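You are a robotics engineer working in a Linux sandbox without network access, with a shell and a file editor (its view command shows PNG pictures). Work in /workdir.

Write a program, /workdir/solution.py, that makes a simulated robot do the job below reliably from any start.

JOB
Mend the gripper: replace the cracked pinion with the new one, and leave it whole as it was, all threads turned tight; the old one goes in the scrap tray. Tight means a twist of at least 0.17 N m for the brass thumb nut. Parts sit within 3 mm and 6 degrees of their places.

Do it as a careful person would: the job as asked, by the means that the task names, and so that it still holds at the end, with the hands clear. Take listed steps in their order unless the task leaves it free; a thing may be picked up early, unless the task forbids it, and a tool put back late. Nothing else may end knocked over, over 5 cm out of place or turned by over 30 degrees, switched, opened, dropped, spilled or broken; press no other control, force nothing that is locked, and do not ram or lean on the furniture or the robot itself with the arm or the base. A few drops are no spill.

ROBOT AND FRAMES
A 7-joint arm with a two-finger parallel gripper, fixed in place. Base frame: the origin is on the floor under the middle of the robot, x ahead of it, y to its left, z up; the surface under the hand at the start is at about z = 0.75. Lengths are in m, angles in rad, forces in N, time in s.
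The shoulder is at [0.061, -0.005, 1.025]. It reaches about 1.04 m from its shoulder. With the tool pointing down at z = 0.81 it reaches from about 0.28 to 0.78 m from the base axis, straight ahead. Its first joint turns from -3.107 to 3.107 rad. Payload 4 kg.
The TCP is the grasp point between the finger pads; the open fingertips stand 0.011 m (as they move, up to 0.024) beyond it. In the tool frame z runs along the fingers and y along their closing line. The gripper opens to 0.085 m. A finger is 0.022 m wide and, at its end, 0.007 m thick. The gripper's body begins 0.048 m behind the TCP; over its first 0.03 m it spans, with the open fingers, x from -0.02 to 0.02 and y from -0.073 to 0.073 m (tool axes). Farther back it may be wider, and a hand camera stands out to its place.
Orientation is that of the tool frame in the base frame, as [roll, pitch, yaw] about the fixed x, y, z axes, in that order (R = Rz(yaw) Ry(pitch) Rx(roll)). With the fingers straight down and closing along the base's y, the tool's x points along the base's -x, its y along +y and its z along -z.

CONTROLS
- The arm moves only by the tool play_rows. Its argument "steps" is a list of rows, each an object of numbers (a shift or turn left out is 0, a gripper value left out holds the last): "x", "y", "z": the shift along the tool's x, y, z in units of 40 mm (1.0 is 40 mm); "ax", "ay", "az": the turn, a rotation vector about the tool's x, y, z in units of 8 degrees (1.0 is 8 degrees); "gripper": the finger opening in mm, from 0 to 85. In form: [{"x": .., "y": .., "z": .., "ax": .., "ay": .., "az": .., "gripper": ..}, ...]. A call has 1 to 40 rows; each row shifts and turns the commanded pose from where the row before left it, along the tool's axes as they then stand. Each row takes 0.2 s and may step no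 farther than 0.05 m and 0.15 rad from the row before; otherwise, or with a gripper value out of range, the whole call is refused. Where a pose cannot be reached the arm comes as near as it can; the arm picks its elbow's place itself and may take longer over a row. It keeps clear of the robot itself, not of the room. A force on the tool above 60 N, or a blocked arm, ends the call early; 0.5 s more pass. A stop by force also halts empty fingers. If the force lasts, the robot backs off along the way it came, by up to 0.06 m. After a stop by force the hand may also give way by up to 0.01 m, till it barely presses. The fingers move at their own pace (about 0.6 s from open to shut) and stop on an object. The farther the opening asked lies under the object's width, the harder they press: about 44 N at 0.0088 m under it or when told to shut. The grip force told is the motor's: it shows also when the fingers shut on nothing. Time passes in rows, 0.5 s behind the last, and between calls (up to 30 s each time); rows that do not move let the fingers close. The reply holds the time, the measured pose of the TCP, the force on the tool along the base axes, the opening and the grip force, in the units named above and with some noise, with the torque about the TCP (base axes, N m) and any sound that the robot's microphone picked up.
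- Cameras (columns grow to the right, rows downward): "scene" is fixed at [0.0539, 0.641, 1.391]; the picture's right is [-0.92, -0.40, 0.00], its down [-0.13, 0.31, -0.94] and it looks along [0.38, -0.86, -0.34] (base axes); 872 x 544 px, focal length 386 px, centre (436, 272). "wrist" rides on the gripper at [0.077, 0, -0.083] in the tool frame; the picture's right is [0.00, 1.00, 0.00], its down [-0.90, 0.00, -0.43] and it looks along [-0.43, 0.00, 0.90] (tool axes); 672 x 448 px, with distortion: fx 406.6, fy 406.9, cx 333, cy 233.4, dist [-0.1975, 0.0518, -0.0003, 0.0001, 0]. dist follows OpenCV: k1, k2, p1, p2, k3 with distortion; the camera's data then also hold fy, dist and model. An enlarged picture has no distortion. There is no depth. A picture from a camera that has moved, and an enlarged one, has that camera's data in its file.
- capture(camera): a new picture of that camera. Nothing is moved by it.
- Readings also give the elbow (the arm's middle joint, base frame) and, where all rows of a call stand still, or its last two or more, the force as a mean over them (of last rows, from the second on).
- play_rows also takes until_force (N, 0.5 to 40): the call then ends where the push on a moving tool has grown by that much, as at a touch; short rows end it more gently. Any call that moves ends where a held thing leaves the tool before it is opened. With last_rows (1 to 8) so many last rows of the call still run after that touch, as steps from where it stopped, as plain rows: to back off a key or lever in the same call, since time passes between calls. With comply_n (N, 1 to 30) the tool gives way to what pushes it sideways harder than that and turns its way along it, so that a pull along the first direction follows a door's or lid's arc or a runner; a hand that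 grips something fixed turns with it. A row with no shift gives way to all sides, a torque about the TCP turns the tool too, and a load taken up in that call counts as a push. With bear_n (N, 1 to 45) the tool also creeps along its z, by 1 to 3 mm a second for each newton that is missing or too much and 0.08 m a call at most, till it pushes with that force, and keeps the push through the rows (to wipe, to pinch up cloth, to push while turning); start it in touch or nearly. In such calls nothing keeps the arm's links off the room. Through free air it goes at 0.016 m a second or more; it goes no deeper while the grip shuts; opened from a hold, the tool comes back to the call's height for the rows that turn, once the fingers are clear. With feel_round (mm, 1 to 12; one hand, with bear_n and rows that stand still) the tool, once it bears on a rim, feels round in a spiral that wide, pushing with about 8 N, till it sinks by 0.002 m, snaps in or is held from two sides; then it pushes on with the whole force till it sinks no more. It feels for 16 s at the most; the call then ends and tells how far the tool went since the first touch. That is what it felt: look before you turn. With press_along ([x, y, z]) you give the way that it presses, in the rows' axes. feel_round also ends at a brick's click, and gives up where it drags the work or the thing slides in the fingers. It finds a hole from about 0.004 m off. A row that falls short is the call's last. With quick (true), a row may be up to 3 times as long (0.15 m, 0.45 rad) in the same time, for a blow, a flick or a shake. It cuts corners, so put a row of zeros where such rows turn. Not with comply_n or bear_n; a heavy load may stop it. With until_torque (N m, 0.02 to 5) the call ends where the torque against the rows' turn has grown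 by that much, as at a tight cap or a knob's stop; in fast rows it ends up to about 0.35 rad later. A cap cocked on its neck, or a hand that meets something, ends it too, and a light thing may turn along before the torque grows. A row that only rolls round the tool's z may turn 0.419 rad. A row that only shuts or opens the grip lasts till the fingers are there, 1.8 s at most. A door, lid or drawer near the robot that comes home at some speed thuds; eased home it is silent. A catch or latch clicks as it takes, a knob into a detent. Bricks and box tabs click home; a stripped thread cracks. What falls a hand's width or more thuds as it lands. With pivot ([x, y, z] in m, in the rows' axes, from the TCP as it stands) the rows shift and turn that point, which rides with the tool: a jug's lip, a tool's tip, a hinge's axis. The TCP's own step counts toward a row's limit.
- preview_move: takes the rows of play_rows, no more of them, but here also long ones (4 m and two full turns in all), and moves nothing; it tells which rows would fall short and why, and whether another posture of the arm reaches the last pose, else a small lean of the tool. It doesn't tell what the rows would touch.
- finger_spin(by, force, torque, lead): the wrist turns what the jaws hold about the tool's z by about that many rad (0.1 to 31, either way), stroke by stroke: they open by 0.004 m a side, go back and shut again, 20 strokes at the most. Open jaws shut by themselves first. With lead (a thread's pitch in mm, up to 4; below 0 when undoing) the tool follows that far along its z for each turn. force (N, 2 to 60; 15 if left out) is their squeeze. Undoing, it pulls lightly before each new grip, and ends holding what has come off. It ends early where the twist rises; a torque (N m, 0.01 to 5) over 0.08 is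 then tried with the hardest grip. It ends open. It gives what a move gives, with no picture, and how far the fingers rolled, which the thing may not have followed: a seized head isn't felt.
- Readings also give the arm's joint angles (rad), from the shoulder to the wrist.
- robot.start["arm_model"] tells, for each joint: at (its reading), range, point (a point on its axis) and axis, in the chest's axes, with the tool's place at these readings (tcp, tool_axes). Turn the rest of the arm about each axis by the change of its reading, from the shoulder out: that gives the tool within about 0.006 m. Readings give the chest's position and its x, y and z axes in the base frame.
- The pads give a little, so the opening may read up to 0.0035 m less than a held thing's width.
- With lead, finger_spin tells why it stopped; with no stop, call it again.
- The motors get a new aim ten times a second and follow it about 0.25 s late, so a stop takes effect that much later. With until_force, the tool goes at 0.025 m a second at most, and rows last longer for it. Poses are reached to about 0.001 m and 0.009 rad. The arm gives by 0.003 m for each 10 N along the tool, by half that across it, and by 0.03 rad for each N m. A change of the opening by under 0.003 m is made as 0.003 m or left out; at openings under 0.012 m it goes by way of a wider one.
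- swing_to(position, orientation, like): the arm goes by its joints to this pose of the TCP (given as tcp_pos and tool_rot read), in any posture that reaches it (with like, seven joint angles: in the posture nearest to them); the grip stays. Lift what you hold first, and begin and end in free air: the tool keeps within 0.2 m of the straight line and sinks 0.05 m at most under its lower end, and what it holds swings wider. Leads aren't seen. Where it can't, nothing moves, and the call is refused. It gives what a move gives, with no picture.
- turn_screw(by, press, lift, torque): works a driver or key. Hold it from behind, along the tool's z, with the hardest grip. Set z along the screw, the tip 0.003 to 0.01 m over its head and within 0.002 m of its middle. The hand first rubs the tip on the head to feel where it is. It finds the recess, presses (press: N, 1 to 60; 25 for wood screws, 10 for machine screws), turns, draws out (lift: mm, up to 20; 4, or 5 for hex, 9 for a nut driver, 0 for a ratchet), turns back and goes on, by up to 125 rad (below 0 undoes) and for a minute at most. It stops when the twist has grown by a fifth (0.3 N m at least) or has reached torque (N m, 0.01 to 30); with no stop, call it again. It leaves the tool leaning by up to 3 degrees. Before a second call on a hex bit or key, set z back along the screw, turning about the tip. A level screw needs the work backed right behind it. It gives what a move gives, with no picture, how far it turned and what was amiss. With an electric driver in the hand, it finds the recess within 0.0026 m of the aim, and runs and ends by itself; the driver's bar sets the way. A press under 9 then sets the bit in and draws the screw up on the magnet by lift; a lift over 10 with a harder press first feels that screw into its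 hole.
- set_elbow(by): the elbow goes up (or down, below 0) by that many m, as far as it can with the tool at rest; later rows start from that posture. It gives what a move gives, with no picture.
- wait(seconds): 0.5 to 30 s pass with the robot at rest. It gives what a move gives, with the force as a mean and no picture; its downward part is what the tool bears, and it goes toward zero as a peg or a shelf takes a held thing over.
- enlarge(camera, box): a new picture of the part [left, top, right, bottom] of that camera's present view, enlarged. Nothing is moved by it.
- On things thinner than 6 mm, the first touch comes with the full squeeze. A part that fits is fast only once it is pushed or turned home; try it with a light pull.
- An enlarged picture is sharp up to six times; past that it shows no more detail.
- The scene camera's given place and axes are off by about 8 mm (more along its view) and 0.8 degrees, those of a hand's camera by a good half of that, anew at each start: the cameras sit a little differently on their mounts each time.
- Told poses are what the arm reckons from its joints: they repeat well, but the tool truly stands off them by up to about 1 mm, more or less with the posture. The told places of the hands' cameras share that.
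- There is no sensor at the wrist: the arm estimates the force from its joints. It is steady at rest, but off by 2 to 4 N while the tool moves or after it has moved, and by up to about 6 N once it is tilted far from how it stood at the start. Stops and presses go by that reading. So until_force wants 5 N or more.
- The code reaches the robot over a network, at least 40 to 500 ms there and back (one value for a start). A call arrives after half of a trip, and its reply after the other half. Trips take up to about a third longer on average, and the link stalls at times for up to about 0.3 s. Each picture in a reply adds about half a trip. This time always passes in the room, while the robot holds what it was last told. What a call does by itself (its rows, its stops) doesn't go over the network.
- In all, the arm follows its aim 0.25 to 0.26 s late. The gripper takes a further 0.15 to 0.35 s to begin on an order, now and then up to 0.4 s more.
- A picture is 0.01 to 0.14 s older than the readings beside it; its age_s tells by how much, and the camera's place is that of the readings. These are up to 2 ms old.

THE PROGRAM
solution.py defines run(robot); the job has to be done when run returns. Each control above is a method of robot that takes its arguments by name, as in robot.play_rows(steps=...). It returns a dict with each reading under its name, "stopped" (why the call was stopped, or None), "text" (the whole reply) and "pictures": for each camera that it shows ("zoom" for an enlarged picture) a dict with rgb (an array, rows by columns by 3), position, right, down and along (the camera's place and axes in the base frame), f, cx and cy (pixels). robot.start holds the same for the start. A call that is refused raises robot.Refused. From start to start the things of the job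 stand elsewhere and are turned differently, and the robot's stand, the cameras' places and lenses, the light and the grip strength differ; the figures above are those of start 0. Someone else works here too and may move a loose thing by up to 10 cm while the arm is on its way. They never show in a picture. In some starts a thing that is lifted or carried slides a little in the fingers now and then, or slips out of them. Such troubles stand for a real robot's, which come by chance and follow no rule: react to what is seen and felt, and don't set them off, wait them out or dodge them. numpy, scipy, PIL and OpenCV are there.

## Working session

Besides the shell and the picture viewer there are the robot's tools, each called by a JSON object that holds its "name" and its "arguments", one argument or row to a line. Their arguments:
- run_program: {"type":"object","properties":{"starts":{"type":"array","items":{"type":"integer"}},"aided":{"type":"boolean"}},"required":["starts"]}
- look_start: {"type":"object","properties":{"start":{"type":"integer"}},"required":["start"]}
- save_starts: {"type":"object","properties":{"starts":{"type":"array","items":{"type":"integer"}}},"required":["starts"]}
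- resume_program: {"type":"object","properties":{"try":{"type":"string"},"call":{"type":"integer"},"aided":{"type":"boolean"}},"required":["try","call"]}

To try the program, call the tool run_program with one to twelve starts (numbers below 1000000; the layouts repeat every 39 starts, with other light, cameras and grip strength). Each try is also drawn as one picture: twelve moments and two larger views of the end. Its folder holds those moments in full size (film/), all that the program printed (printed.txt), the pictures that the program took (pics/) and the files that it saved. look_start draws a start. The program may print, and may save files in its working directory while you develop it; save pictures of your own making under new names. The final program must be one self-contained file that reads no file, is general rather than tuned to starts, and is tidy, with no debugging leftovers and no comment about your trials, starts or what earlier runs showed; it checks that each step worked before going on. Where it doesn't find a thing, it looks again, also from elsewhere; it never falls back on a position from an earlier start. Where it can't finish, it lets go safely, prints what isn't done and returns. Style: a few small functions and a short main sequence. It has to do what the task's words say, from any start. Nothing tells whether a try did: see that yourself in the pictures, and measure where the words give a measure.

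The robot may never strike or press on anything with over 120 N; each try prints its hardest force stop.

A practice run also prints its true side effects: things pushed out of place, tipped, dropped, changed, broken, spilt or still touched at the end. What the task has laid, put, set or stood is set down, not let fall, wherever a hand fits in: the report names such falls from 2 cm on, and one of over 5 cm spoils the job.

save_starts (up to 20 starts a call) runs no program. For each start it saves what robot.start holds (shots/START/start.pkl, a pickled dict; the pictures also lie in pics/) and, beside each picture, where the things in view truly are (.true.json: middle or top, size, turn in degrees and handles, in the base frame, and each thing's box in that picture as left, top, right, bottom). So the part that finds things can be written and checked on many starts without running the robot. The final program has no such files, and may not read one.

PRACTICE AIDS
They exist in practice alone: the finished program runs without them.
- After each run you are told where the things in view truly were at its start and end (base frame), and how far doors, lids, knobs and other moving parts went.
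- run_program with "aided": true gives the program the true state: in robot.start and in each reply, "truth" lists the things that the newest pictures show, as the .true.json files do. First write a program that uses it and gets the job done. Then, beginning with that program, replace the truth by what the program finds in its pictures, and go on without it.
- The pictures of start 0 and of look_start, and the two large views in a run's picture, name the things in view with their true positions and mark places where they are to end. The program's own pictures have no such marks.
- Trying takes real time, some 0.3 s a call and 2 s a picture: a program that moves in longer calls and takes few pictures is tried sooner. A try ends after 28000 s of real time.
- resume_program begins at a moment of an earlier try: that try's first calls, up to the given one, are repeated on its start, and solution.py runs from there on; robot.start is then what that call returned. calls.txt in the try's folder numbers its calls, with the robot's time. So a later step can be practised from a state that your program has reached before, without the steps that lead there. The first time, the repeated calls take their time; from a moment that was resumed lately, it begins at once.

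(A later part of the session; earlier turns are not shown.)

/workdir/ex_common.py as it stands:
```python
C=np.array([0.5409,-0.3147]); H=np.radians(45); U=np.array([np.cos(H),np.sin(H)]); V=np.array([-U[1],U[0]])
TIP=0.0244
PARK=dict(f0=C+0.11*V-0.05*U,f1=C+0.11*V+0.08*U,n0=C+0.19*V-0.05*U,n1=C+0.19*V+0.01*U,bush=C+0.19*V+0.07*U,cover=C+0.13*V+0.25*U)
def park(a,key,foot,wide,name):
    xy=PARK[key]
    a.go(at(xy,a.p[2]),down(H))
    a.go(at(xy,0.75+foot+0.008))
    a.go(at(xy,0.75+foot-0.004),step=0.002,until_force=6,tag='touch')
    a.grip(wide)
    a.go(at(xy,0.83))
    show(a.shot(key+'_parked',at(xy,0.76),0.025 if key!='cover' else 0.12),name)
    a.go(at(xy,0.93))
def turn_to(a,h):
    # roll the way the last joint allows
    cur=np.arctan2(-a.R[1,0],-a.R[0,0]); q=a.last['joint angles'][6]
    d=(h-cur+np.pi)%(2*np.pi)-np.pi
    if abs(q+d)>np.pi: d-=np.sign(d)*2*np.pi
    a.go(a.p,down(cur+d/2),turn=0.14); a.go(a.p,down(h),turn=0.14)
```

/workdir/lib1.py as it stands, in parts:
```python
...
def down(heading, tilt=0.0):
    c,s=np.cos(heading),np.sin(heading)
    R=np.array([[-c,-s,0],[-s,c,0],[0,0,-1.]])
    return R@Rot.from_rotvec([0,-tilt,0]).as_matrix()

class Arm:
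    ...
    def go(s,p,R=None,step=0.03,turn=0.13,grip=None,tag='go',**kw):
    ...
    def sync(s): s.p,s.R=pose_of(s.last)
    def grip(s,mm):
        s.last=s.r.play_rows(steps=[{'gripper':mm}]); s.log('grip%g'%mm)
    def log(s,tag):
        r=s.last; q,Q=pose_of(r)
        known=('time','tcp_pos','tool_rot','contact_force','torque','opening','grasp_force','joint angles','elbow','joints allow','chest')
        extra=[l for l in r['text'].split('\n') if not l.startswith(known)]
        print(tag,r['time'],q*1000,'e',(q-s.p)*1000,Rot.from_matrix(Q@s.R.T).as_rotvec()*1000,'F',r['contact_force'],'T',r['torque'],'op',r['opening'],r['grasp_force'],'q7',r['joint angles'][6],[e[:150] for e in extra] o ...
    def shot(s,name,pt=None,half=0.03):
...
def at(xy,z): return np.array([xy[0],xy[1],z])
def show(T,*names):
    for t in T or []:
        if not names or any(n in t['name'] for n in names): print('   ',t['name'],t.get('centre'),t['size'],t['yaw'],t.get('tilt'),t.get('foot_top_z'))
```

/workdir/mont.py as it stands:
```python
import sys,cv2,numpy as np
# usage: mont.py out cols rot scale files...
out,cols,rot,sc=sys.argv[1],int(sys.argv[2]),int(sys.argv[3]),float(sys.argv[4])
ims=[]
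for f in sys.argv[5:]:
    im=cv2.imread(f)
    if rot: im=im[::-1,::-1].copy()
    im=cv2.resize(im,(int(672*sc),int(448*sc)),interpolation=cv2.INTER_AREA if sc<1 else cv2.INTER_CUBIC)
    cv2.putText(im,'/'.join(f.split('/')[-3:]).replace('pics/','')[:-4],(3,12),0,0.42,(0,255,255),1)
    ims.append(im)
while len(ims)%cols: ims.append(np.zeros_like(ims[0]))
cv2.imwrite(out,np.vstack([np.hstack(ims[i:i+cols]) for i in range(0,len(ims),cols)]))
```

```bash
cd /workdir; D=$(ls -d runs/* | tail -1); grep -v '^go' $D/printed.txt | head -c 7000
```

```text
spin 197.0 [ 484.3 -371.   854.6] e [0.1 0.2 1.2] [-9.88 -5.23 -5.  ] F [-0.2, -0.2, 1.4] T [0.14, 0.13, -0.04] op 0.0361 0.0 q7 2.861 ['mean force: [-0.49, -0.2, 1.38]', 'fingers rolled: -12.566', 'strokes: 5']
    brass thumb nut [0.598, -0.258, 0.832] [0.024, 0.024, 0.015] -135.0 0 [0.824, 0.839]
    brass thumb nut [0.484, -0.371, 0.836] [0.024, 0.024, 0.015] -36.0 0 [0.829, 0.844]
spin 270.1 [ 483.4 -371.1  857.8] e [-0.9 -0.1  3.2] [  6.93 -12.24 177.1 ] F [0.5, -0.6, 2.1] T [0.25, 0.11, -0.07] op 0.0361 0.1 q7 2.965 ['mean force: [0.48, -0.59, 1.58]', 'fingers rolled: -12.741', 'strokes: 5']
    brass thumb nut [0.598, -0.258, 0.832] [0.024, 0.024, 0.015] -135.0 0 [0.824, 0.839]
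    brass thumb nut [0.484, -0.371, 0.838] [0.024, 0.024, 0.015] -27.0 0 [0.83, 0.845]
spin 290.8 [ 484.1 -371.3  863.2] e [ 0.7 -0.2  5.4] [ 1.84 -3.1  -2.96] F [1.1, 0.1, -0.4] T [0.11, 0.28, -0.02] op 0.0244 43.7 q7 2.985 ['fingers rolled: -3.142', 'strokes: 2', 'stopped: it has come off its thread and is still held']
    brass thumb nut [0.598, -0.258, 0.832] [0.024, 0.024, 0.015] -135.0 0 [0.824, 0.839]
    brass thumb nut [0.484, -0.371, 0.843] [0.024, 0.024, 0.015] 151.0 2 [0.835, 0.851]
    brass thumb nut [0.598, -0.258, 0.832] [0.024, 0.024, 0.015] -135.0 0 [0.824, 0.839]
    brass thumb nut [0.484, -0.371, 0.883] [0.024, 0.024, 0.015] -138.0 1 [0.875, 0.891]
touch 308.5 [ 370.5 -216.   778.3] e [-0.69 -0.29  4.9 ] [ 2.54 -0.28  9.2 ] F [-0.4, 0.2, 1.3] T [0.18, 0.11, 0.06] op 0.0244 43.3 q7 -1.309 ["stopped in row 7: the force on the tool changed by as much as was asked; the commanded pose now lies on the row's line, as far along as the tool got"]
grip40 309.7 [ 370.5 -216.   778.2] e [ 0.   0.  -0.1] [0. 0. 0.] F [-0.6, -0.1, 1.0] T [0.21, 0.08, 0.05] op 0.04 0.0 q7 -1.309 ['mean force: [-0.51, -0.07, 1.02]']
    brass thumb nut [0.598, -0.258, 0.832] [0.024, 0.024, 0.015] -135.0 0 [0.824, 0.839]
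    brass thumb nut [0.37, -0.216, 0.757] [0.024, 0.024, 0.015] -138.0 0 [0.75, 0.765]
spin 381.9 [ 597.1 -258.   854.1] e [-0.37  0.13  2.7 ] [   -3.42    -2.75 -1231.99] F [0.3, 0.1, 1.0] T [0.17, -0.04, -0.11] op 0.0361 0.1 q7 2.791 ['mean force: [0.22, 0.0, 0.95]', 'fingers rolled: -14.486', 'strokes: 5']
    brass thumb nut [0.598, -0.258, 0.834] [0.024, 0.024, 0.015] -25.0 0 [0.827, 0.842]
    brass thumb nut [0.37, -0.216, 0.757] [0.024, 0.024, 0.015] -138.0 0 [0.75, 0.765]
spin 452.6 [ 597.5 -258.6  856. ] e [ 0.4 -0.6  1.9] [11.84 -3.5  -6.99] F [-0.7, -0.3, 0.6] T [0.21, -0.07, 0.02] op 0.0361 0.1 q7 2.808 ['mean force: [-0.48, -0.29, 0.47]', 'fingers rolled: -12.566', 'strokes: 5']
    brass thumb nut [0.598, -0.258, 0.836] [0.024, 0.024, 0.015] -26.0 0 [0.829, 0.844]
    brass thumb nut [0.37, -0.216, 0.757] [0.024, 0.024, 0.015] -138.0 0 [0.75, 0.765]
spin 521.0 [ 597.6 -259.1  863. ] e [ 0.1 -0.5  7. ] [-0.51  5.81  0.01] F [0.0, -0.7, -1.1] T [0.3, -0.07, -0.03] op 0.0244 43.3 q7 2.819 ['fingers rolled: -12.566', 'strokes: 5', 'stopped: it has come off its thread and is still held']
    brass thumb nut [0.597, -0.259, 0.843] [0.024, 0.024, 0.015] -27.0 1 [0.835, 0.851]
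    brass thumb nut [0.37, -0.216, 0.757] [0.024, 0.024, 0.015] -138.0 0 [0.75, 0.765]
    brass thumb nut [0.598, -0.259, 0.883] [0.024, 0.024, 0.015] 44.0 1 [0.875, 0.891]
    brass thumb nut [0.37, -0.216, 0.757] [0.024, 0.024, 0.015] -138.0 0 [0.75, 0.765]
touch 538.6 [ 413.5 -172.7  777.7] e [-0.12  0.58  4.3 ] [-0.29  2.54  0.19] F [0.7, 1.0, 2.3] T [0.03, 0.06, 0.11] op 0.0244 43.9 q7 -1.407 ["stopped in row 7: the force on the tool changed by as much as was asked; the commanded pose now lies on the row's line, as far along as the tool got"]
grip40 539.8 [ 413.5 -172.8  777.7] e [ 0.  -0.1  0. ] [0. 0. 0.] F [0.8, 0.9, 1.8] T [0.05, 0.07, 0.11] op 0.04 0.0 q7 -1.407 ['mean force: [0.79, 0.86, 1.91]']
    brass thumb nut [0.413, -0.173, 0.757] [0.024, 0.024, 0.015] 44.0 0 [0.75, 0.765]
    brass thumb nut [0.37, -0.216, 0.757] [0.024, 0.024, 0.015] -138.0 0 [0.75, 0.765]
    jaw rack [0.529, -0.314, 0.823] [0.077, 0.036, 0.034] -135.0 0 [0.806, 0.839]
    jaw rack [0.554, -0.315, 0.823] [0.077, 0.036, 0.034] 45.0 0 [0.806, 0.839]
    new pinion [0.466, -0.409, 0.761] [0.034, 0.034, 0.022] 53.0 0 [0.75, 0.772]
    gripper cover [0.541, -0.315, 0.834] [0.192, 0.07, 0.03] -135.0 0 [0.819, 0.849]
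    gripper finger [0.428, -0.272, 0.785] [0.028, 0.026, 0.07] -135.0 0 [0.75, 0.82]
    brass thumb nut [0.413, -0.173, 0.757] [0.024, 0.024, 0.015] 44.0 0 [0.75, 0.765]
    gripper finger [0.52, -0.18, 0.785] [0.028, 0.026, 0.07] 45.0 0 [0.75, 0.82]
    brass thumb nut [0.37, -0.216, 0.757] [0.024, 0.024, 0.015] -138.0 0 [0.75, 0.765]
    scrap tray None [0.104, 0.079] -141.0 None None
    leaflet [0.76, -0.434, 0.883] [0.42, 0.193, 0.265] -156.0 0 [0.75, 1.015]
    scrap tray [0.312, -0.483, 0.763] [0.11, 0.085, 0.026] -141.0 0 [0.75, 0.776]
grip0 549.7 [ 540.6 -314.3  852. ] e [-0.3  0.4 -0.4] [ 3.25 -0.99  1.2 ] F [0.6, -0.5, 1.2] T [0.3, -0.01, 0.11] op 0.0328 43.4 q7 -1.457 ['mean force: [0.68, 0.5, 1.24]']
pull 551.7 [ 540.4 -314.2  853.6] e [-0.5  0.5 -1.8] [ 2.54 -0.29  2.2 ] F [1.0, -1.2, -2.4] T [0.35, 0.28, 0.19] op 0.0328 43.6 q7 -1.459 
pull 552.5 [ 540.6 -314.5  857.5] e [-0.3  0.2 -0.9] [ 2.54 -0.29  2.2 ] F [-0.4, -0.5, -2.0] T [0.35, -0.02, 0.17] op 0.0328 43.3 q7 -1.461 
pull 553.3 [ 540.5 -314.2  860.8] e [-0.4  0.5 -0.6] [ 2.54 -0.29  2.2 ] F [0.7, -0.3, -1.8] T [0.22, 0.24, 0.17] op 0.0328 43.3 q7 -1.463 
pull 554.2 [ 540.3 -314.3  863.8] e [-0.6  0.4 -0.6] [ 2.54 -0.29  2.2 ] F [0.9, -0.1, -1.3] T [0.17, 0.25, 0.04] op 0.0328 43.7 q7 -1.464 
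pull 555.0 [ 540.  -314.4  866.8] e [-0.9  0.3 -0.6] [ 2.54 -0.29  0.2 ] F [0.1, 0.4, -1.8] T [-0.02, 0.23, 0.0] op 0.0328 43.8 q7 -1.466 
    jaw rack [0.529, -0.314, 0.823] [0.077, 0.036, 0.034] -135.0 0 [0.806, 0.839]
    jaw rack [0.554, -0.315, 0.823] [0.077, 0.036, 0.034] 45.0 0 [0.806, 0.839]
    new pinion [0.466, -0.409, 0.761] [0.034, 0.034, 0.022] 53.0 0 [0.75, 0.772]
    brass bush [0.541, -0.315, 0.837] [0.018, 0.018, 0.012] -135.0 0 [0.831, 0.843]
    gripper cover [0.541, -0.314, 0.912] [0.192, 0.07, 0.03] -135.0 0 [0.897, 0.927]
    gripper finger [0.428, -0.272, 0.785] [0.028, 0.026, 0.07] -135.0 0 [0.75, 0.82]
    brass thumb nut [0.413, -0.173, 0.757] [0.024, 0.024, 0.015] 44.0 0 [0.75, 0.765]
    gripper finger [0.52, -0.18, 0.785] [0.028, 0.026, 0.07] 45.0 0 [0.75, 0.82]
    brass thumb nut [0.37, -0.216, 0.757] [0.024, 0.024, 0.015] -138.0 0 [0.75, 0.765]
    cracked pinion [0.541, -0.315, 0.82] [0.034, 0.034, 0.022] -135.0 0 [0.809, 0.831]
    scrap tray None [0.104, 0.079] -141.0 None None
    leaflet [0.76, -0.434, 0.883] [0.42, 0.193, 0.265] -156.0 0 [0.75, 1.015]
    scrap tray [0.312, -0.483, 0.763] [0.11, 0.085, 0.026] -141.0 0 [0.75, 0.776]
touch 563.9 [626.5 -45.6 782.9] e [0.75 0.4  3.5 ] [ 2.54 -0.29  0.2 ] F [0.9, 0.2, -0.3] T [0.07, 0.09, 0.04] op 0.0328 43.0 q7 -1.916 ["stopped in row 7: the force on the tool cha
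```

```bash
cd /workdir; P=runs/008_start0; python3 mont.py pics/a.png 3 0 0.9 $P/open_z.png $P/open_z2.png $P/open_z3.png $P/open_z4.png $P/open_z5.png $P/cover_held.png $P/n1_held.png $P/n1_parked.png runs/007_start0/f0_held.png runs/007_start0/f1_held.png runs/007_start0/f1_parked.png $P/cover_parked.png
```

```text
(no output)
```

View /workdir/pics/a.png

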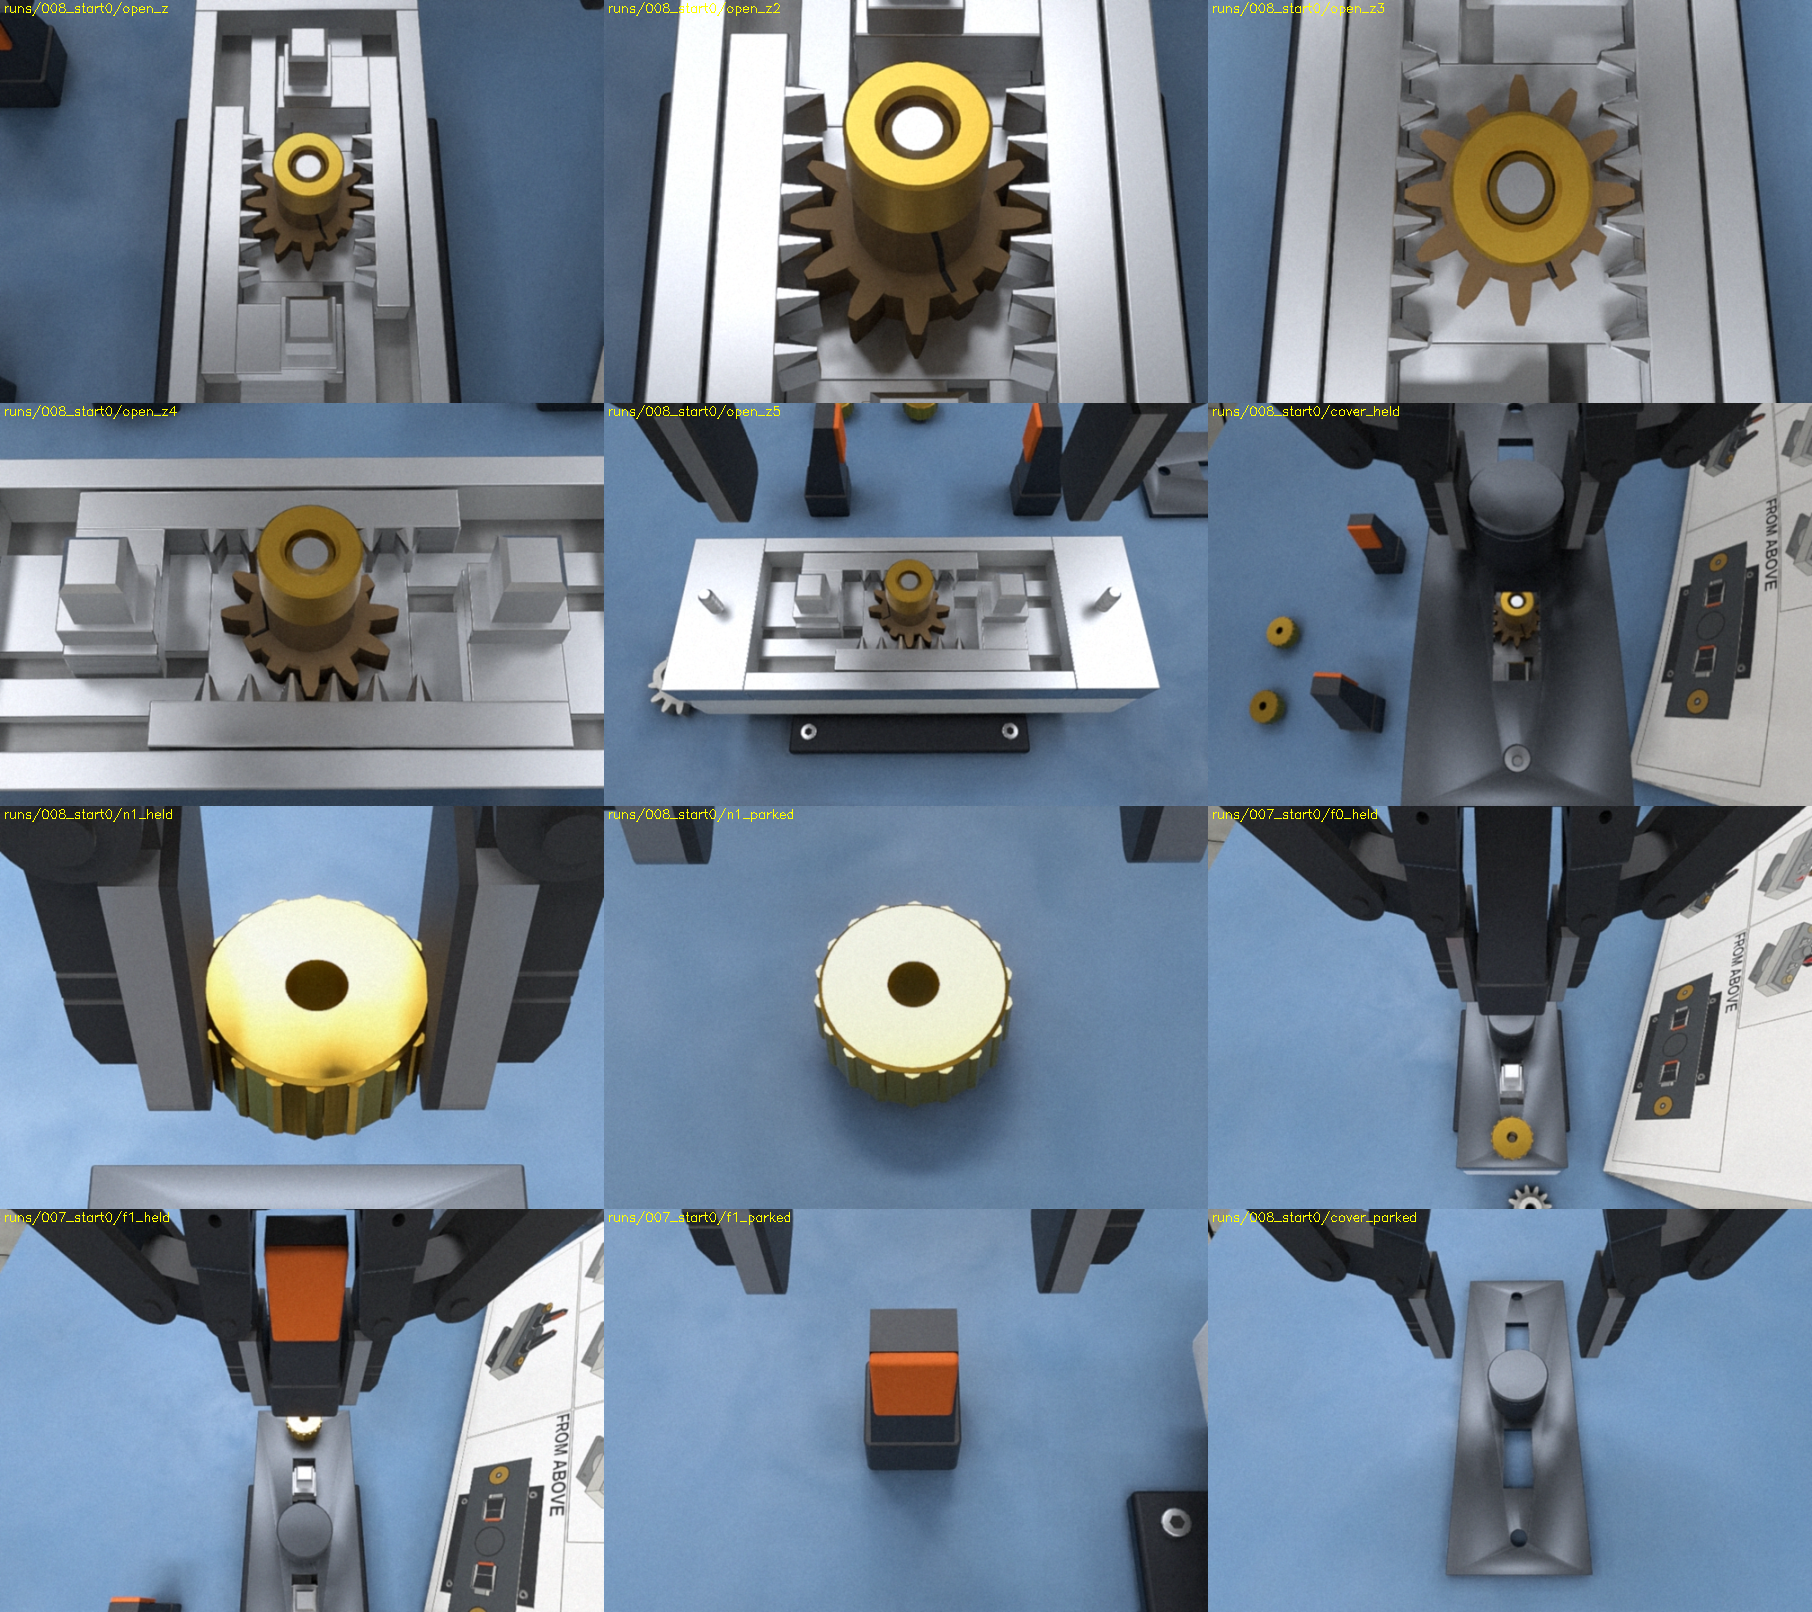

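```bash
cd /workdir; tail -3 runs/008_start0/calls.txt; cat >> ex_common.py <<'E'
def lower(a,xy,z,force=8,tag='lower'):
    return a.go(at(xy,z),step=0.002,until_force=force,tag=tag)
E
cat lib1.py ex_common.py > solution.py; cat >> solution.py <<'E'
def run(robot):
    a=Arm(robot); R=down(H)
    a.go(at(C,0.9),R,grip=32)
    a.go(at(C,0.8325+TIP)); a.grip(0)
    a.shot('bush_grip',at(C,0.84),0.02)
    for k in range(5): a.go(a.p+0.003*Z,tag='pull')
    a.go(at(C,0.90))
    show(a.shot('bush_held',a.p-0.018*Z,0.02),'bush','pinion')
    park(a,'bush',0.0015+TIP,32,'bush')
    a.go(at(C,0.93),R,grip=32)
    a.go(at(C,0.89),R,grip=32)
    a.shot('old_above',at(C,0.825),0.025)
    a.go(at(C,0.821+TIP)); a.grip(0)
    a.shot('old_grip',at(C,0.825),0.02)
    for k in range(5): a.go(a.p+0.003*Z,tag='pull')
    a.go(at(C,0.90))
    show(a.shot('old_held',a.p-0.02*Z,0.02),'rack','pinion')
    T=np.array([0.312,-0.483])
    a.go(at(T,0.90)); a.go(at(T,0.80)); lower(a,T,0.78,6); a.grip(32); a.go(at(T,0.88))
    show(a.shot('tray',at(T,0.76),0.07),'pinion','tray')
    a.go(at(C,0.89),R,grip=60)
    a.shot('axle',at(C,0.825),0.025)
    a.go(at(C+0.077*U,0.89),R)
    a.shot('axle_top',at(C,0.825),0.025)
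    a.shot('axle_top2',at(C,0.825),0.05)
    N=np.array([0.466,-0.409]); Rn=down(np.radians(53))
    a.go(at(N,0.89),Rn); a.go(at(N,0.83),Rn)
    a.shot('new_above',at(N,0.765),0.025)
    a.go(at(N,0.762+TIP),grip=32); a.grip(0)
    a.go(at(N,0.90))
    show(a.shot('new_held',a.p-0.02*Z,0.02),'rack','pinion')
    a.go(at(C,0.90),R); a.go(at(C,0.883),R)
    show(a.shot('new_over',a.p-0.025*Z,0.025),'rack','pinion')
    lower(a,C,0.840)
    show(a.shot('new_in',a.p-0.025*Z,0.025),'rack','pinion')
E
```

```text
145 582.8 s enlarge
146 583.9 s wait
147 584.0 s enlarge
```

{"name": "resume_program", "arguments": {
  "try": "runs/008_start0",
  "call": 146,
  "aided": true
}}

```text
start 0: the program ran to its end; ended at 658 s after 68 calls; force stops 0; side effects: gripper pinion is still touched; picture: runs/009_start0/film.png
truly, at the start (base frame, m): new pinion middle [0.466, -0.409, 0.761], turned 53.0 degrees; gripper cover middle [0.541, -0.315, 0.834], turned -135.0 degrees; gripper finger middle [0.515, -0.341, 0.861], turned -135.0 degrees; brass thumb nut middle [0.598, -0.258, 0.832], turned -135.0 degrees; gripper finger middle [0.567, -0.289, 0.861], turned 45.0 degrees; brass thumb nut middle [0.484, -0.371, 0.832], turned -135.0 degrees; scrap tray top [0.312, -0.483, 0.754], turned -141.0 degrees
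truly, at the end (base frame, m): jaw rack middle [0.529, -0.314, 0.823], turned -135.0 degrees; jaw rack middle [0.554, -0.315, 0.823], turned 45.0 degrees; new pinion middle [0.541, -0.315, 0.821], turned 45.0 degrees; brass bush middle [0.456, -0.131, 0.756], turned -135.0 degrees; gripper cover middle [0.627, -0.045, 0.765], turned -135.0 degrees; gripper finger middle [0.428, -0.272, 0.785], turned -135.0 degrees; brass thumb nut middle [0.413, -0.173, 0.757], turned 44.0 degrees; gripper finger middle [0.52, -0.18, 0.785], turned 45.0 degrees; brass thumb nut middle [0.37, -0.216, 0.757], turned -138.0 degrees; cracked pinion middle [0.313, -0.483, 0.765], turned -135.0 degrees; scrap tray top [0.312, -0.483, 0.754], turned -141.0 degrees; leaflet middle [0.76, -0.434, 0.883], turned -156.0 degrees; scrap tray middle [0.312, -0.483, 0.763], turned -141.0 degrees
313, -0.483, 0.765] [0.034, 0.034, 0.022] -135.0 0 [0.754, 0.776]
    scrap tray None [0.104, 0.079] -141.0 None None
    scrap tray [0.312, -0.483, 0.763] [0.11, 0.085, 0.026] -141.0 0 [0.75, 0.776]
go 633.8 [ 541.5 -314.8  890.1] e [ 0.6 -0.1  0.1] [-3.95  1.71 -1.8 ] F [-1.4, -0.6, 0.2] T [-0.01, -0.16, 0.06] op 0.0596 0.0 q7 -1.478 
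go 636.2 [ 595.5 -260.1  889.3] e [ 0.15  0.15 -0.7 ] [-3.25  1.   -1.8 ] F [-1.0, -0.5, 0.8] T [0.17, -0.03, 0.1] op 0.0596 0.1 q7 -1.621 
go 640.7 [ 466.8 -408.8  889.6] e [ 0.8  0.2 -0.4] [ 4.35 -2.54 -3.43] F [-0.3, -0.9, 0.8] T [0.38, 0.11, -0.13] op 0.0596 0.1 q7 -1.148 
go 641.9 [ 466.6 -408.8  829.6] e [ 0.6  0.2 -0.4] [ 1.24 -1.68 -3.43] F [0.7, 0.0, 1.3] T [0.32, 0.15, 0.06] op 0.0596 0.0 q7 -1.121 
go 644.1 [ 466.  -409.3  786.8] e [ 0.  -0.3  0.4] [ 1.24 -1.68 -3.43] F [-0.9, 0.0, 1.9] T [0.34, -0.12, -0.02] op 0.0316 0.1 q7 -1.098 
grip0 645.5 [ 465.8 -409.1  786.7] e [-0.2 -0.1  0.3] [ 1.24 -1.68 -5.43] F [-0.6, 0.6, 1.7] T [0.19, -0.11, 0.0] op 0.0168 44.2 q7 -1.098 ['mean force: [-0.52, 0.49, 1.57]']
go 646.9 [ 466.8 -409.   900. ] e [0.8 0.  0. ] [ 2.56  0.06 -3.43] F [-0.2, -0.7, 0.4] T [0.25, 0.06, 0.19] op 0.0168 44.1 q7 -1.157 
    jaw rack [0.529, -0.314, 0.823] [0.077, 0.036, 0.034] -135.0 0 [0.806, 0.839]
    jaw rack [0.554, -0.315, 0.823] [0.077, 0.036, 0.034] 45.0 0 [0.806, 0.839]
    new pinion [0.467, -0.409, 0.874] [0.034, 0.034, 0.022] 53.0 0 [0.863, 0.885]
go 649.7 [ 541.5 -314.3  900. ] e [0.6 0.4 0. ] [-2.42  4.66  5.19] F [-0.2, -1.7, 0.3] T [0.24, 0.01, -0.02] op 0.0168 43.9 q7 -1.484 
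go 650.5 [ 541.3 -314.7  882.5] e [ 0.4  0.  -0.5] [-1.69  3.96 -3.81] F [0.4, 0.2, 1.3] T [0.05, -0.01, -0.05] op 0.0168 44.0 q7 -1.482 
    jaw rack [0.529, -0.314, 0.823] [0.077, 0.036, 0.034] -135.0 0 [0.806, 0.839]
    jaw rack [0.554, -0.315, 0.823] [0.077, 0.036, 0.034] 45.0 0 [0.806, 0.839]
    new pinion [0.542, -0.314, 0.857] [0.034, 0.034, 0.022] 45.0 0 [0.846, 0.868]
lower 656.6 [ 540.7 -314.8  846.3] e [-0.2 -0.1  6.3] [-0.99  3.25 -1.81] F [-0.2, 0.3, 2.8] T [0.07, -0.01, 0.16] op 0.0168 43.8 q7 -1.461 ["stopped in row 22: the force on the tool changed by as much as was asked; the commanded pose now lies on the row's line, as far along as the tool got"]
    jaw rack [0.529, -0.314, 0.823] [0.077, 0.036, 0.034] -135.0 0 [0.806, 0.839]
    jaw rack [0.554, -0.315, 0.823] [0.077, 0.036, 0.034] 45.0 0 [0.806, 0.839]
    new pinion [0.541, -0.315, 0.821] [0.034, 0.034, 0.022] 45.0 0 [0.809, 0.832]
```

```bash
cd /workdir; D=$(ls -d runs/* | tail -1); grep -v '^go' $D/printed.txt | head -c 4000
```

```text
grip0 589.3 [ 540.8 -314.6  857.3] e [-0.1  0.1  0.4] [-1.    1.83  0.19] F [1.6, -0.9, 1.6] T [0.32, 0.04, 0.27] op 0.0179 44.3 q7 -1.47 ['mean force: [1.4, -1.02, 1.58]']
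pull 591.3 [ 541.1 -314.9  860.4] e [ 0.2 -0.2  0.5] [-1.    1.83  0.19] F [0.4, -0.4, 0.7] T [0.3, 0.07, -0.03] op 0.0179 44.2 q7 -1.47 
pull 592.1 [ 540.8 -315.   863.4] e [-0.1 -0.3  0.5] [-1.7   2.54  0.19] F [-0.6, -1.4, -0.6] T [0.21, -0.16, -0.04] op 0.0179 44.6 q7 -1.471 
pull 593.0 [ 541.  -315.   866.2] e [ 0.1 -0.3  0.3] [-1.7   2.54  0.19] F [0.2, 0.0, -1.1] T [0.02, -0.07, -0.07] op 0.0179 43.4 q7 -1.473 
pull 593.8 [ 541.1 -314.9  869. ] e [ 0.2 -0.2  0.1] [-1.7   2.54  0.19] F [1.9, -0.7, -0.9] T [0.12, 0.31, 0.03] op 0.0179 44.0 q7 -1.475 
pull 594.6 [ 540.7 -314.7  872.6] e [-0.2  0.   0.7] [-1.7   2.54  0.19] F [0.3, -0.7, 0.2] T [0.2, 0.13, -0.12] op 0.0179 43.6 q7 -1.477 
    new pinion [0.466, -0.409, 0.761] [0.034, 0.034, 0.022] 53.0 0 [0.75, 0.772]
    brass bush [0.541, -0.315, 0.881] [0.018, 0.018, 0.012] -135.0 0 [0.875, 0.887]
    cracked pinion [0.541, -0.315, 0.82] [0.034, 0.034, 0.022] -135.0 0 [0.809, 0.831]
touch 602.3 [ 456.3 -131.1  775.9] e [ 0.25 -0.25  4.  ] [ 3.25 -1.   -0.8 ] F [0.5, -1.2, 2.9] T [0.34, 0.07, 0.21] op 0.0179 43.8 q7 -1.538 ["stopped in row 7: the force on the tool changed by as much as was asked; the commanded pose now lies on the row's line, as far along as the tool got"]
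grip32 603.5 [ 456.3 -131.1  775.9] e [0. 0. 0.] [0. 0. 0.] F [0.6, -1.4, 2.5] T [0.35, 0.05, 0.21] op 0.0316 0.0 q7 -1.538 ['mean force: [0.54, -1.24, 2.59]']
    brass bush [0.456, -0.131, 0.756] [0.018, 0.018, 0.012] -135.0 0 [0.75, 0.762]
grip0 613.6 [ 541.2 -314.5  846. ] e [0.3 0.2 0.6] [-1.13 -1.13  0.19] F [-0.6, -0.5, 0.8] T [0.37, 0.13, 0.01] op 0.0168 44.1 q7 -1.45 ['mean force: [-0.68, -0.28, 1.06]']
pull 615.6 [ 540.9 -314.2  848. ] e [ 0.   0.5 -0.4] [-1.13 -1.13  0.19] F [0.6, -0.5, -0.1] T [0.31, 0.14, 0.16] op 0.0168 43.8 q7 -1.452 
pull 616.4 [ 540.9 -314.3  851.2] e [ 0.   0.4 -0.2] [-2.54 -2.54  0.19] F [1.0, -0.4, 0.6] T [0.27, 0.21, 0.17] op 0.0168 43.8 q7 -1.454 
pull 617.2 [ 541.2 -314.5  854.6] e [0.3 0.2 0.2] [-1.13 -1.13  0.19] F [-0.3, 0.9, 0.9] T [0.21, 0.08, 0.09] op 0.0168 43.7 q7 -1.456 
pull 618.0 [ 540.8 -314.5  857.1] e [-0.1  0.2 -0.3] [-1.13 -1.13  0.19] F [0.0, 0.3, -0.3] T [0.23, 0.06, -0.01] op 0.0168 43.7 q7 -1.456 
pull 618.8 [ 541.2 -314.5  861. ] e [0.3 0.2 0.6] [-2.54 -2.54  0.19] F [0.8, -0.1, -1.2] T [0.08, 0.09, -0.01] op 0.0168 43.3 q7 -1.457 
    jaw rack [0.529, -0.314, 0.823] [0.077, 0.036, 0.034] -135.0 0 [0.806, 0.839]
    jaw rack [0.554, -0.315, 0.823] [0.077, 0.036, 0.034] 45.0 0 [0.806, 0.839]
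    new pinion [0.466, -0.409, 0.761] [0.034, 0.034, 0.022] 53.0 0 [0.75, 0.772]
    cracked pinion [0.541, -0.315, 0.875] [0.034, 0.034, 0.022] -135.0 1 [0.863, 0.886]
lower 627.4 [ 312.5 -482.9  790.2] e [ 0.5  0.1 10.2] [-1.13 -1.13  0.19] F [0.6, -0.4, 2.2] T [0.16, 0.34, 0.11] op 0.0168 44.3 q7 -0.885 ["stopped in row 9: the force on the tool changed by as much as was asked; the commanded pose now lies on the row's line, as far along as the tool got"]
grip32 628.6 [ 312.5 -482.9  790.2] e [0. 0. 0.] [0. 0. 0.] F [0.5, -0.4, 1.8] T [0.14, 0.3, 0.12] op 0.0316 0.0 q7 -0.885 ['mean force: [0.62, -0.48, 1.84]']
    new pinion [0.466, -0.409, 0.761] [0.034, 0.034, 0.022] 53.0 0 [0.75, 0.772]
    cracked pinion [0.313, -0.483, 0.765] [0.034, 0.034, 0.022] -135.0 0 [0.754, 0.776]
    scrap tray None [0.104, 0.079] -141.0 None None
    scrap tray [0.312, -0.483, 0.763] [0.11, 0.085, 0.026] -141.0 0 [0.75, 0.776]
grip0 645.5 [ 465.8 -409.1  786.7] e [-0.2 -0.1  0.3] [ 1.24 -1.68 -5.43] F [-0.6, 0.6, 1.7] T [0.19, -0.11, 0.0] op 0.0168 44.2 q7 -1.098 ['mean force: [-0.52, 0.49, 1.57]']
    jaw rack [0.529, -0.314, 0.823] [0.077, 0.036, 0.034] -135.0 0 [0.806, 0.839]
    jaw rack [0.554, -0.315, 0.823] [0.077, 0.036, 0.034] 45.0 0 [0.806, 0.839]
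    new pinion [0.467, -0.409, 0.874] [0.034, 0.
```

```bash
cd /workdir; tail -3 runs/009_start0/calls.txt; P=runs/009_start0; python3 mont.py pics/a.png 3 0 0.8 $P/bush_held.png $P/bush_parked.png $P/old_above.png $P/old_held.png $P/tray.png $P/axle.png $P/axle_top.png $P/axle_top2.png $P/new_above.png $P/new_held.png $P/new_over.png $P/new_in.png
cat lib1.py ex_common.py > solution.py; cat >> solution.py <<'E'
def pick(a,xy,foot,wide):
    a.go(at(xy,0.93),down(H),grip=wide); a.go(at(xy,0.75+foot)); a.grip(0); a.go(at(xy,0.93))
def run(robot):
    a=Arm(robot); R=down(H)
    a.grip(32); a.go(at(C,0.93),R)
    pick(a,[0.4563,-0.1311],0.0015+TIP,32)
    a.go(at(C,0.93)); a.go(at(C,0.875)); lower(a,C,0.85); a.grip(32); a.go(at(C,0.93))
    show(a.shot('bush_in',at(C,0.825),0.03),'rack','pinion','bush')
    pick(a,[0.6266,-0.0456],0.009+TIP,55)
    a.go(at(C,0.93)); a.go(at(C,0.882)); a.shot('cover_over'); lower(a,C,0.845); a.grip(55); a.go(at(C,0.93))
    show(a.shot('cover_in'),'rack','cover')
    for i,(sg,P) in enumerate(((-1,[0.3705,-0.216]),(1,[0.4135,-0.1728]))):
        xy=C+sg*0.080*U
        a.go(at(xy,0.89),R); a.shot(f'stud{i}',at(xy,0.828),0.02); a.go(at(xy,0.93),R)
        pick(a,P,0.003+TIP,40)
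        a.go(at(xy,0.93)); a.go(at(xy,0.868)); lower(a,xy,0.85,6)
        show(a.shot(f'n{i}_on',at(xy,0.84),0.02),'nut')
        for k in range(6):
            a.last=robot.finger_spin(by=31,force=30,torque=0.25,lead=1.0); a.log('spin'); a.sync()
            txt=a.last['text']
            show(a.shot(f'n{i}_spun',at(xy,0.84),0.02),'nut')
            if 'stopped' in txt: break
        a.go(at(xy,0.93)); turn_to(a,H)
    for i,(sg,P) in enumerate(((-1,[0.4275,-0.2724]),(1,[0.5196,-0.1806]))):
        xy=C+sg*0.0375*U
        a.go(at(xy,0.96),R,grip=60)
        a.shot(f'post{i}',at(xy,0.835),0.025)
        pick(a,P,0.003+TIP,45)
        a.go(at(P,0.96));a.go(at(xy,0.96)); a.go(at(xy,0.872)); lower(a,xy,0.845,8)
        show(a.shot(f'f{i}_on'),'finger','rack')
        lower(a,xy,0.84,25)
        show(a.shot(f'f{i}_on'),'finger','rack')
        a.go(a.p+0.002*Z,tag='tug')
        a.go(a.p-0.002*Z,tag='back')
        a.grip(45); a.go(at(xy,0.96))
    a.go(at(C,0.96),down(H+np.pi/2),grip=85)
    show(a.shot('end'))
E
```

```text
212 656.6 s play_rows
213 657.8 s wait
214 657.8 s enlarge
```

{"name": "resume_program", "arguments": {
  "try": "runs/009_start0",
  "call": 213,
  "aided": true
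}}

```text
start 0: the program ran to its end; ended at 1180 s after 119 calls; force stops 0; side effects: none; picture: runs/010_start0/film.png
truly, at the start (base frame, m): new pinion middle [0.466, -0.409, 0.761], turned 53.0 degrees; gripper cover middle [0.541, -0.315, 0.834], turned -135.0 degrees; gripper finger middle [0.515, -0.341, 0.861], turned -135.0 degrees; brass thumb nut middle [0.598, -0.258, 0.832], turned -135.0 degrees; gripper finger middle [0.567, -0.289, 0.861], turned 45.0 degrees; brass thumb nut middle [0.484, -0.371, 0.832], turned -135.0 degrees; scrap tray top [0.312, -0.483, 0.754], turned -141.0 degrees
truly, at the end (base frame, m): jaw rack middle [0.554, -0.315, 0.823], turned 44.0 degrees; gripper cover middle [0.541, -0.315, 0.834], turned -135.0 degrees; gripper finger middle [0.516, -0.341, 0.861], turned -135.0 degrees; brass thumb nut middle [0.598, -0.258, 0.832], turned 20.0 degrees; gripper finger middle [0.568, -0.288, 0.861], turned 45.0 degrees; brass thumb nut middle [0.484, -0.371, 0.832], turned -168.0 degrees; cracked pinion middle [0.313, -0.483, 0.765], turned -135.0 degrees; scrap tray top [0.312, -0.483, 0.754], turned -141.0 degrees; leaflet middle [0.76, -0.434, 0.883], turned -156.0 degrees; scrap tray middle [0.312, -0.483, 0.763], turned -141.0 degrees
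 0.07] 45.0 0 [0.827, 0.897]
    cracked pinion [0.313, -0.483, 0.765] [0.034, 0.034, 0.022] -135.0 0 [0.754, 0.776]
lower 1170.2 [ 567.9 -287.9  851.7] e [ 0.48  0.28 11.7 ] [-2.95 -5.79 -0.01] F [-4.2, 2.2, 21.3] T [0.24, 0.29, -0.04] op 0.026 44.1 q7 -1.538 ['heard: snap']
    jaw rack [0.529, -0.314, 0.823] [0.077, 0.036, 0.034] -135.0 0 [0.806, 0.839]
    jaw rack [0.554, -0.314, 0.823] [0.077, 0.036, 0.034] 44.0 0 [0.806, 0.839]
    gripper finger [0.516, -0.341, 0.861] [0.028, 0.026, 0.07] -135.0 0 [0.826, 0.896]
    gripper finger [0.568, -0.288, 0.861] [0.028, 0.026, 0.07] 45.0 0 [0.826, 0.896]
    cracked pinion [0.313, -0.483, 0.765] [0.034, 0.034, 0.022] -135.0 0 [0.754, 0.776]
tug 1172.2 [ 568.  -288.   851.7] e [0.58 0.18 9.7 ] [-1.54 -4.38 -0.  ] F [-3.3, 2.7, 17.9] T [0.23, 0.27, -0.05] op 0.026 44.0 q7 -1.539 
back 1173.0 [ 568.  -288.   851.7] e [ 0.58  0.18 11.7 ] [-2.95 -5.79 -0.01] F [-3.3, 2.1, 20.4] T [0.23, 0.29, -0.03] op 0.026 44.0 q7 -1.539 
grip45 1174.6 [ 568.  -288.   851.7] e [ 0.58  0.18 11.7 ] [-2.95 -5.79 -0.01] F [0.0, -0.4, 2.1] T [0.3, -0.02, -0.02] op 0.0451 0.1 q7 -1.538 ['mean force: [-0.37, -0.15, 2.55]']
go 1176.0 [ 566.9 -287.8  959.6] e [-0.52  0.38 -0.4 ] [-4.36 -4.38 -0.  ] F [-0.2, -0.3, 0.8] T [0.28, 0.03, 0.12] op 0.0451 0.0 q7 -1.592 
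go 1179.1 [ 540.6 -314.6  959.7] e [-0.3  0.1 -0.3] [ 2.54 -2.54  1.4 ] F [-0.4, 0.7, 0.1] T [0.0, 0.18, 0.03] op 0.0851 0.0 q7 -0.11 
    jaw rack [0.529, -0.314, 0.823] [0.077, 0.036, 0.034] -135.0 0 [0.806, 0.839]
    jaw rack [0.554, -0.315, 0.823] [0.077, 0.036, 0.034] 44.0 0 [0.806, 0.839]
    new pinion [0.541, -0.315, 0.82] [0.034, 0.034, 0.022] 44.0 0 [0.809, 0.831]
    brass bush [0.541, -0.315, 0.837] [0.018, 0.018, 0.012] -135.0 0 [0.831, 0.843]
    gripper cover [0.541, -0.315, 0.834] [0.192, 0.07, 0.03] -135.0 0 [0.819, 0.849]
    gripper finger [0.516, -0.341, 0.861] [0.028, 0.026, 0.07] -135.0 0 [0.826, 0.896]
    brass thumb nut [0.598, -0.258, 0.832] [0.024, 0.024, 0.015] 20.0 0 [0.824, 0.839]
    gripper finger [0.568, -0.288, 0.861] [0.028, 0.026, 0.07] 45.0 0 [0.826, 0.896]
    brass thumb nut [0.484, -0.371, 0.832] [0.024, 0.024, 0.015] -168.0 0 [0.824, 0.839]
    cracked pinion [0.313, -0.483, 0.765] [0.034, 0.034, 0.022] -135.0 0 [0.754, 0.776]
    scrap tray None [0.104, 0.079] -141.0 None None
    leaflet [0.76, -0.434, 0.883] [0.42, 0.193, 0.265] -156.0 0 [0.75, 1.015]
    scrap tray [0.312, -0.483, 0.763] [0.11, 0.085, 0.026] -141.0 0 [0.75, 0.776]
```

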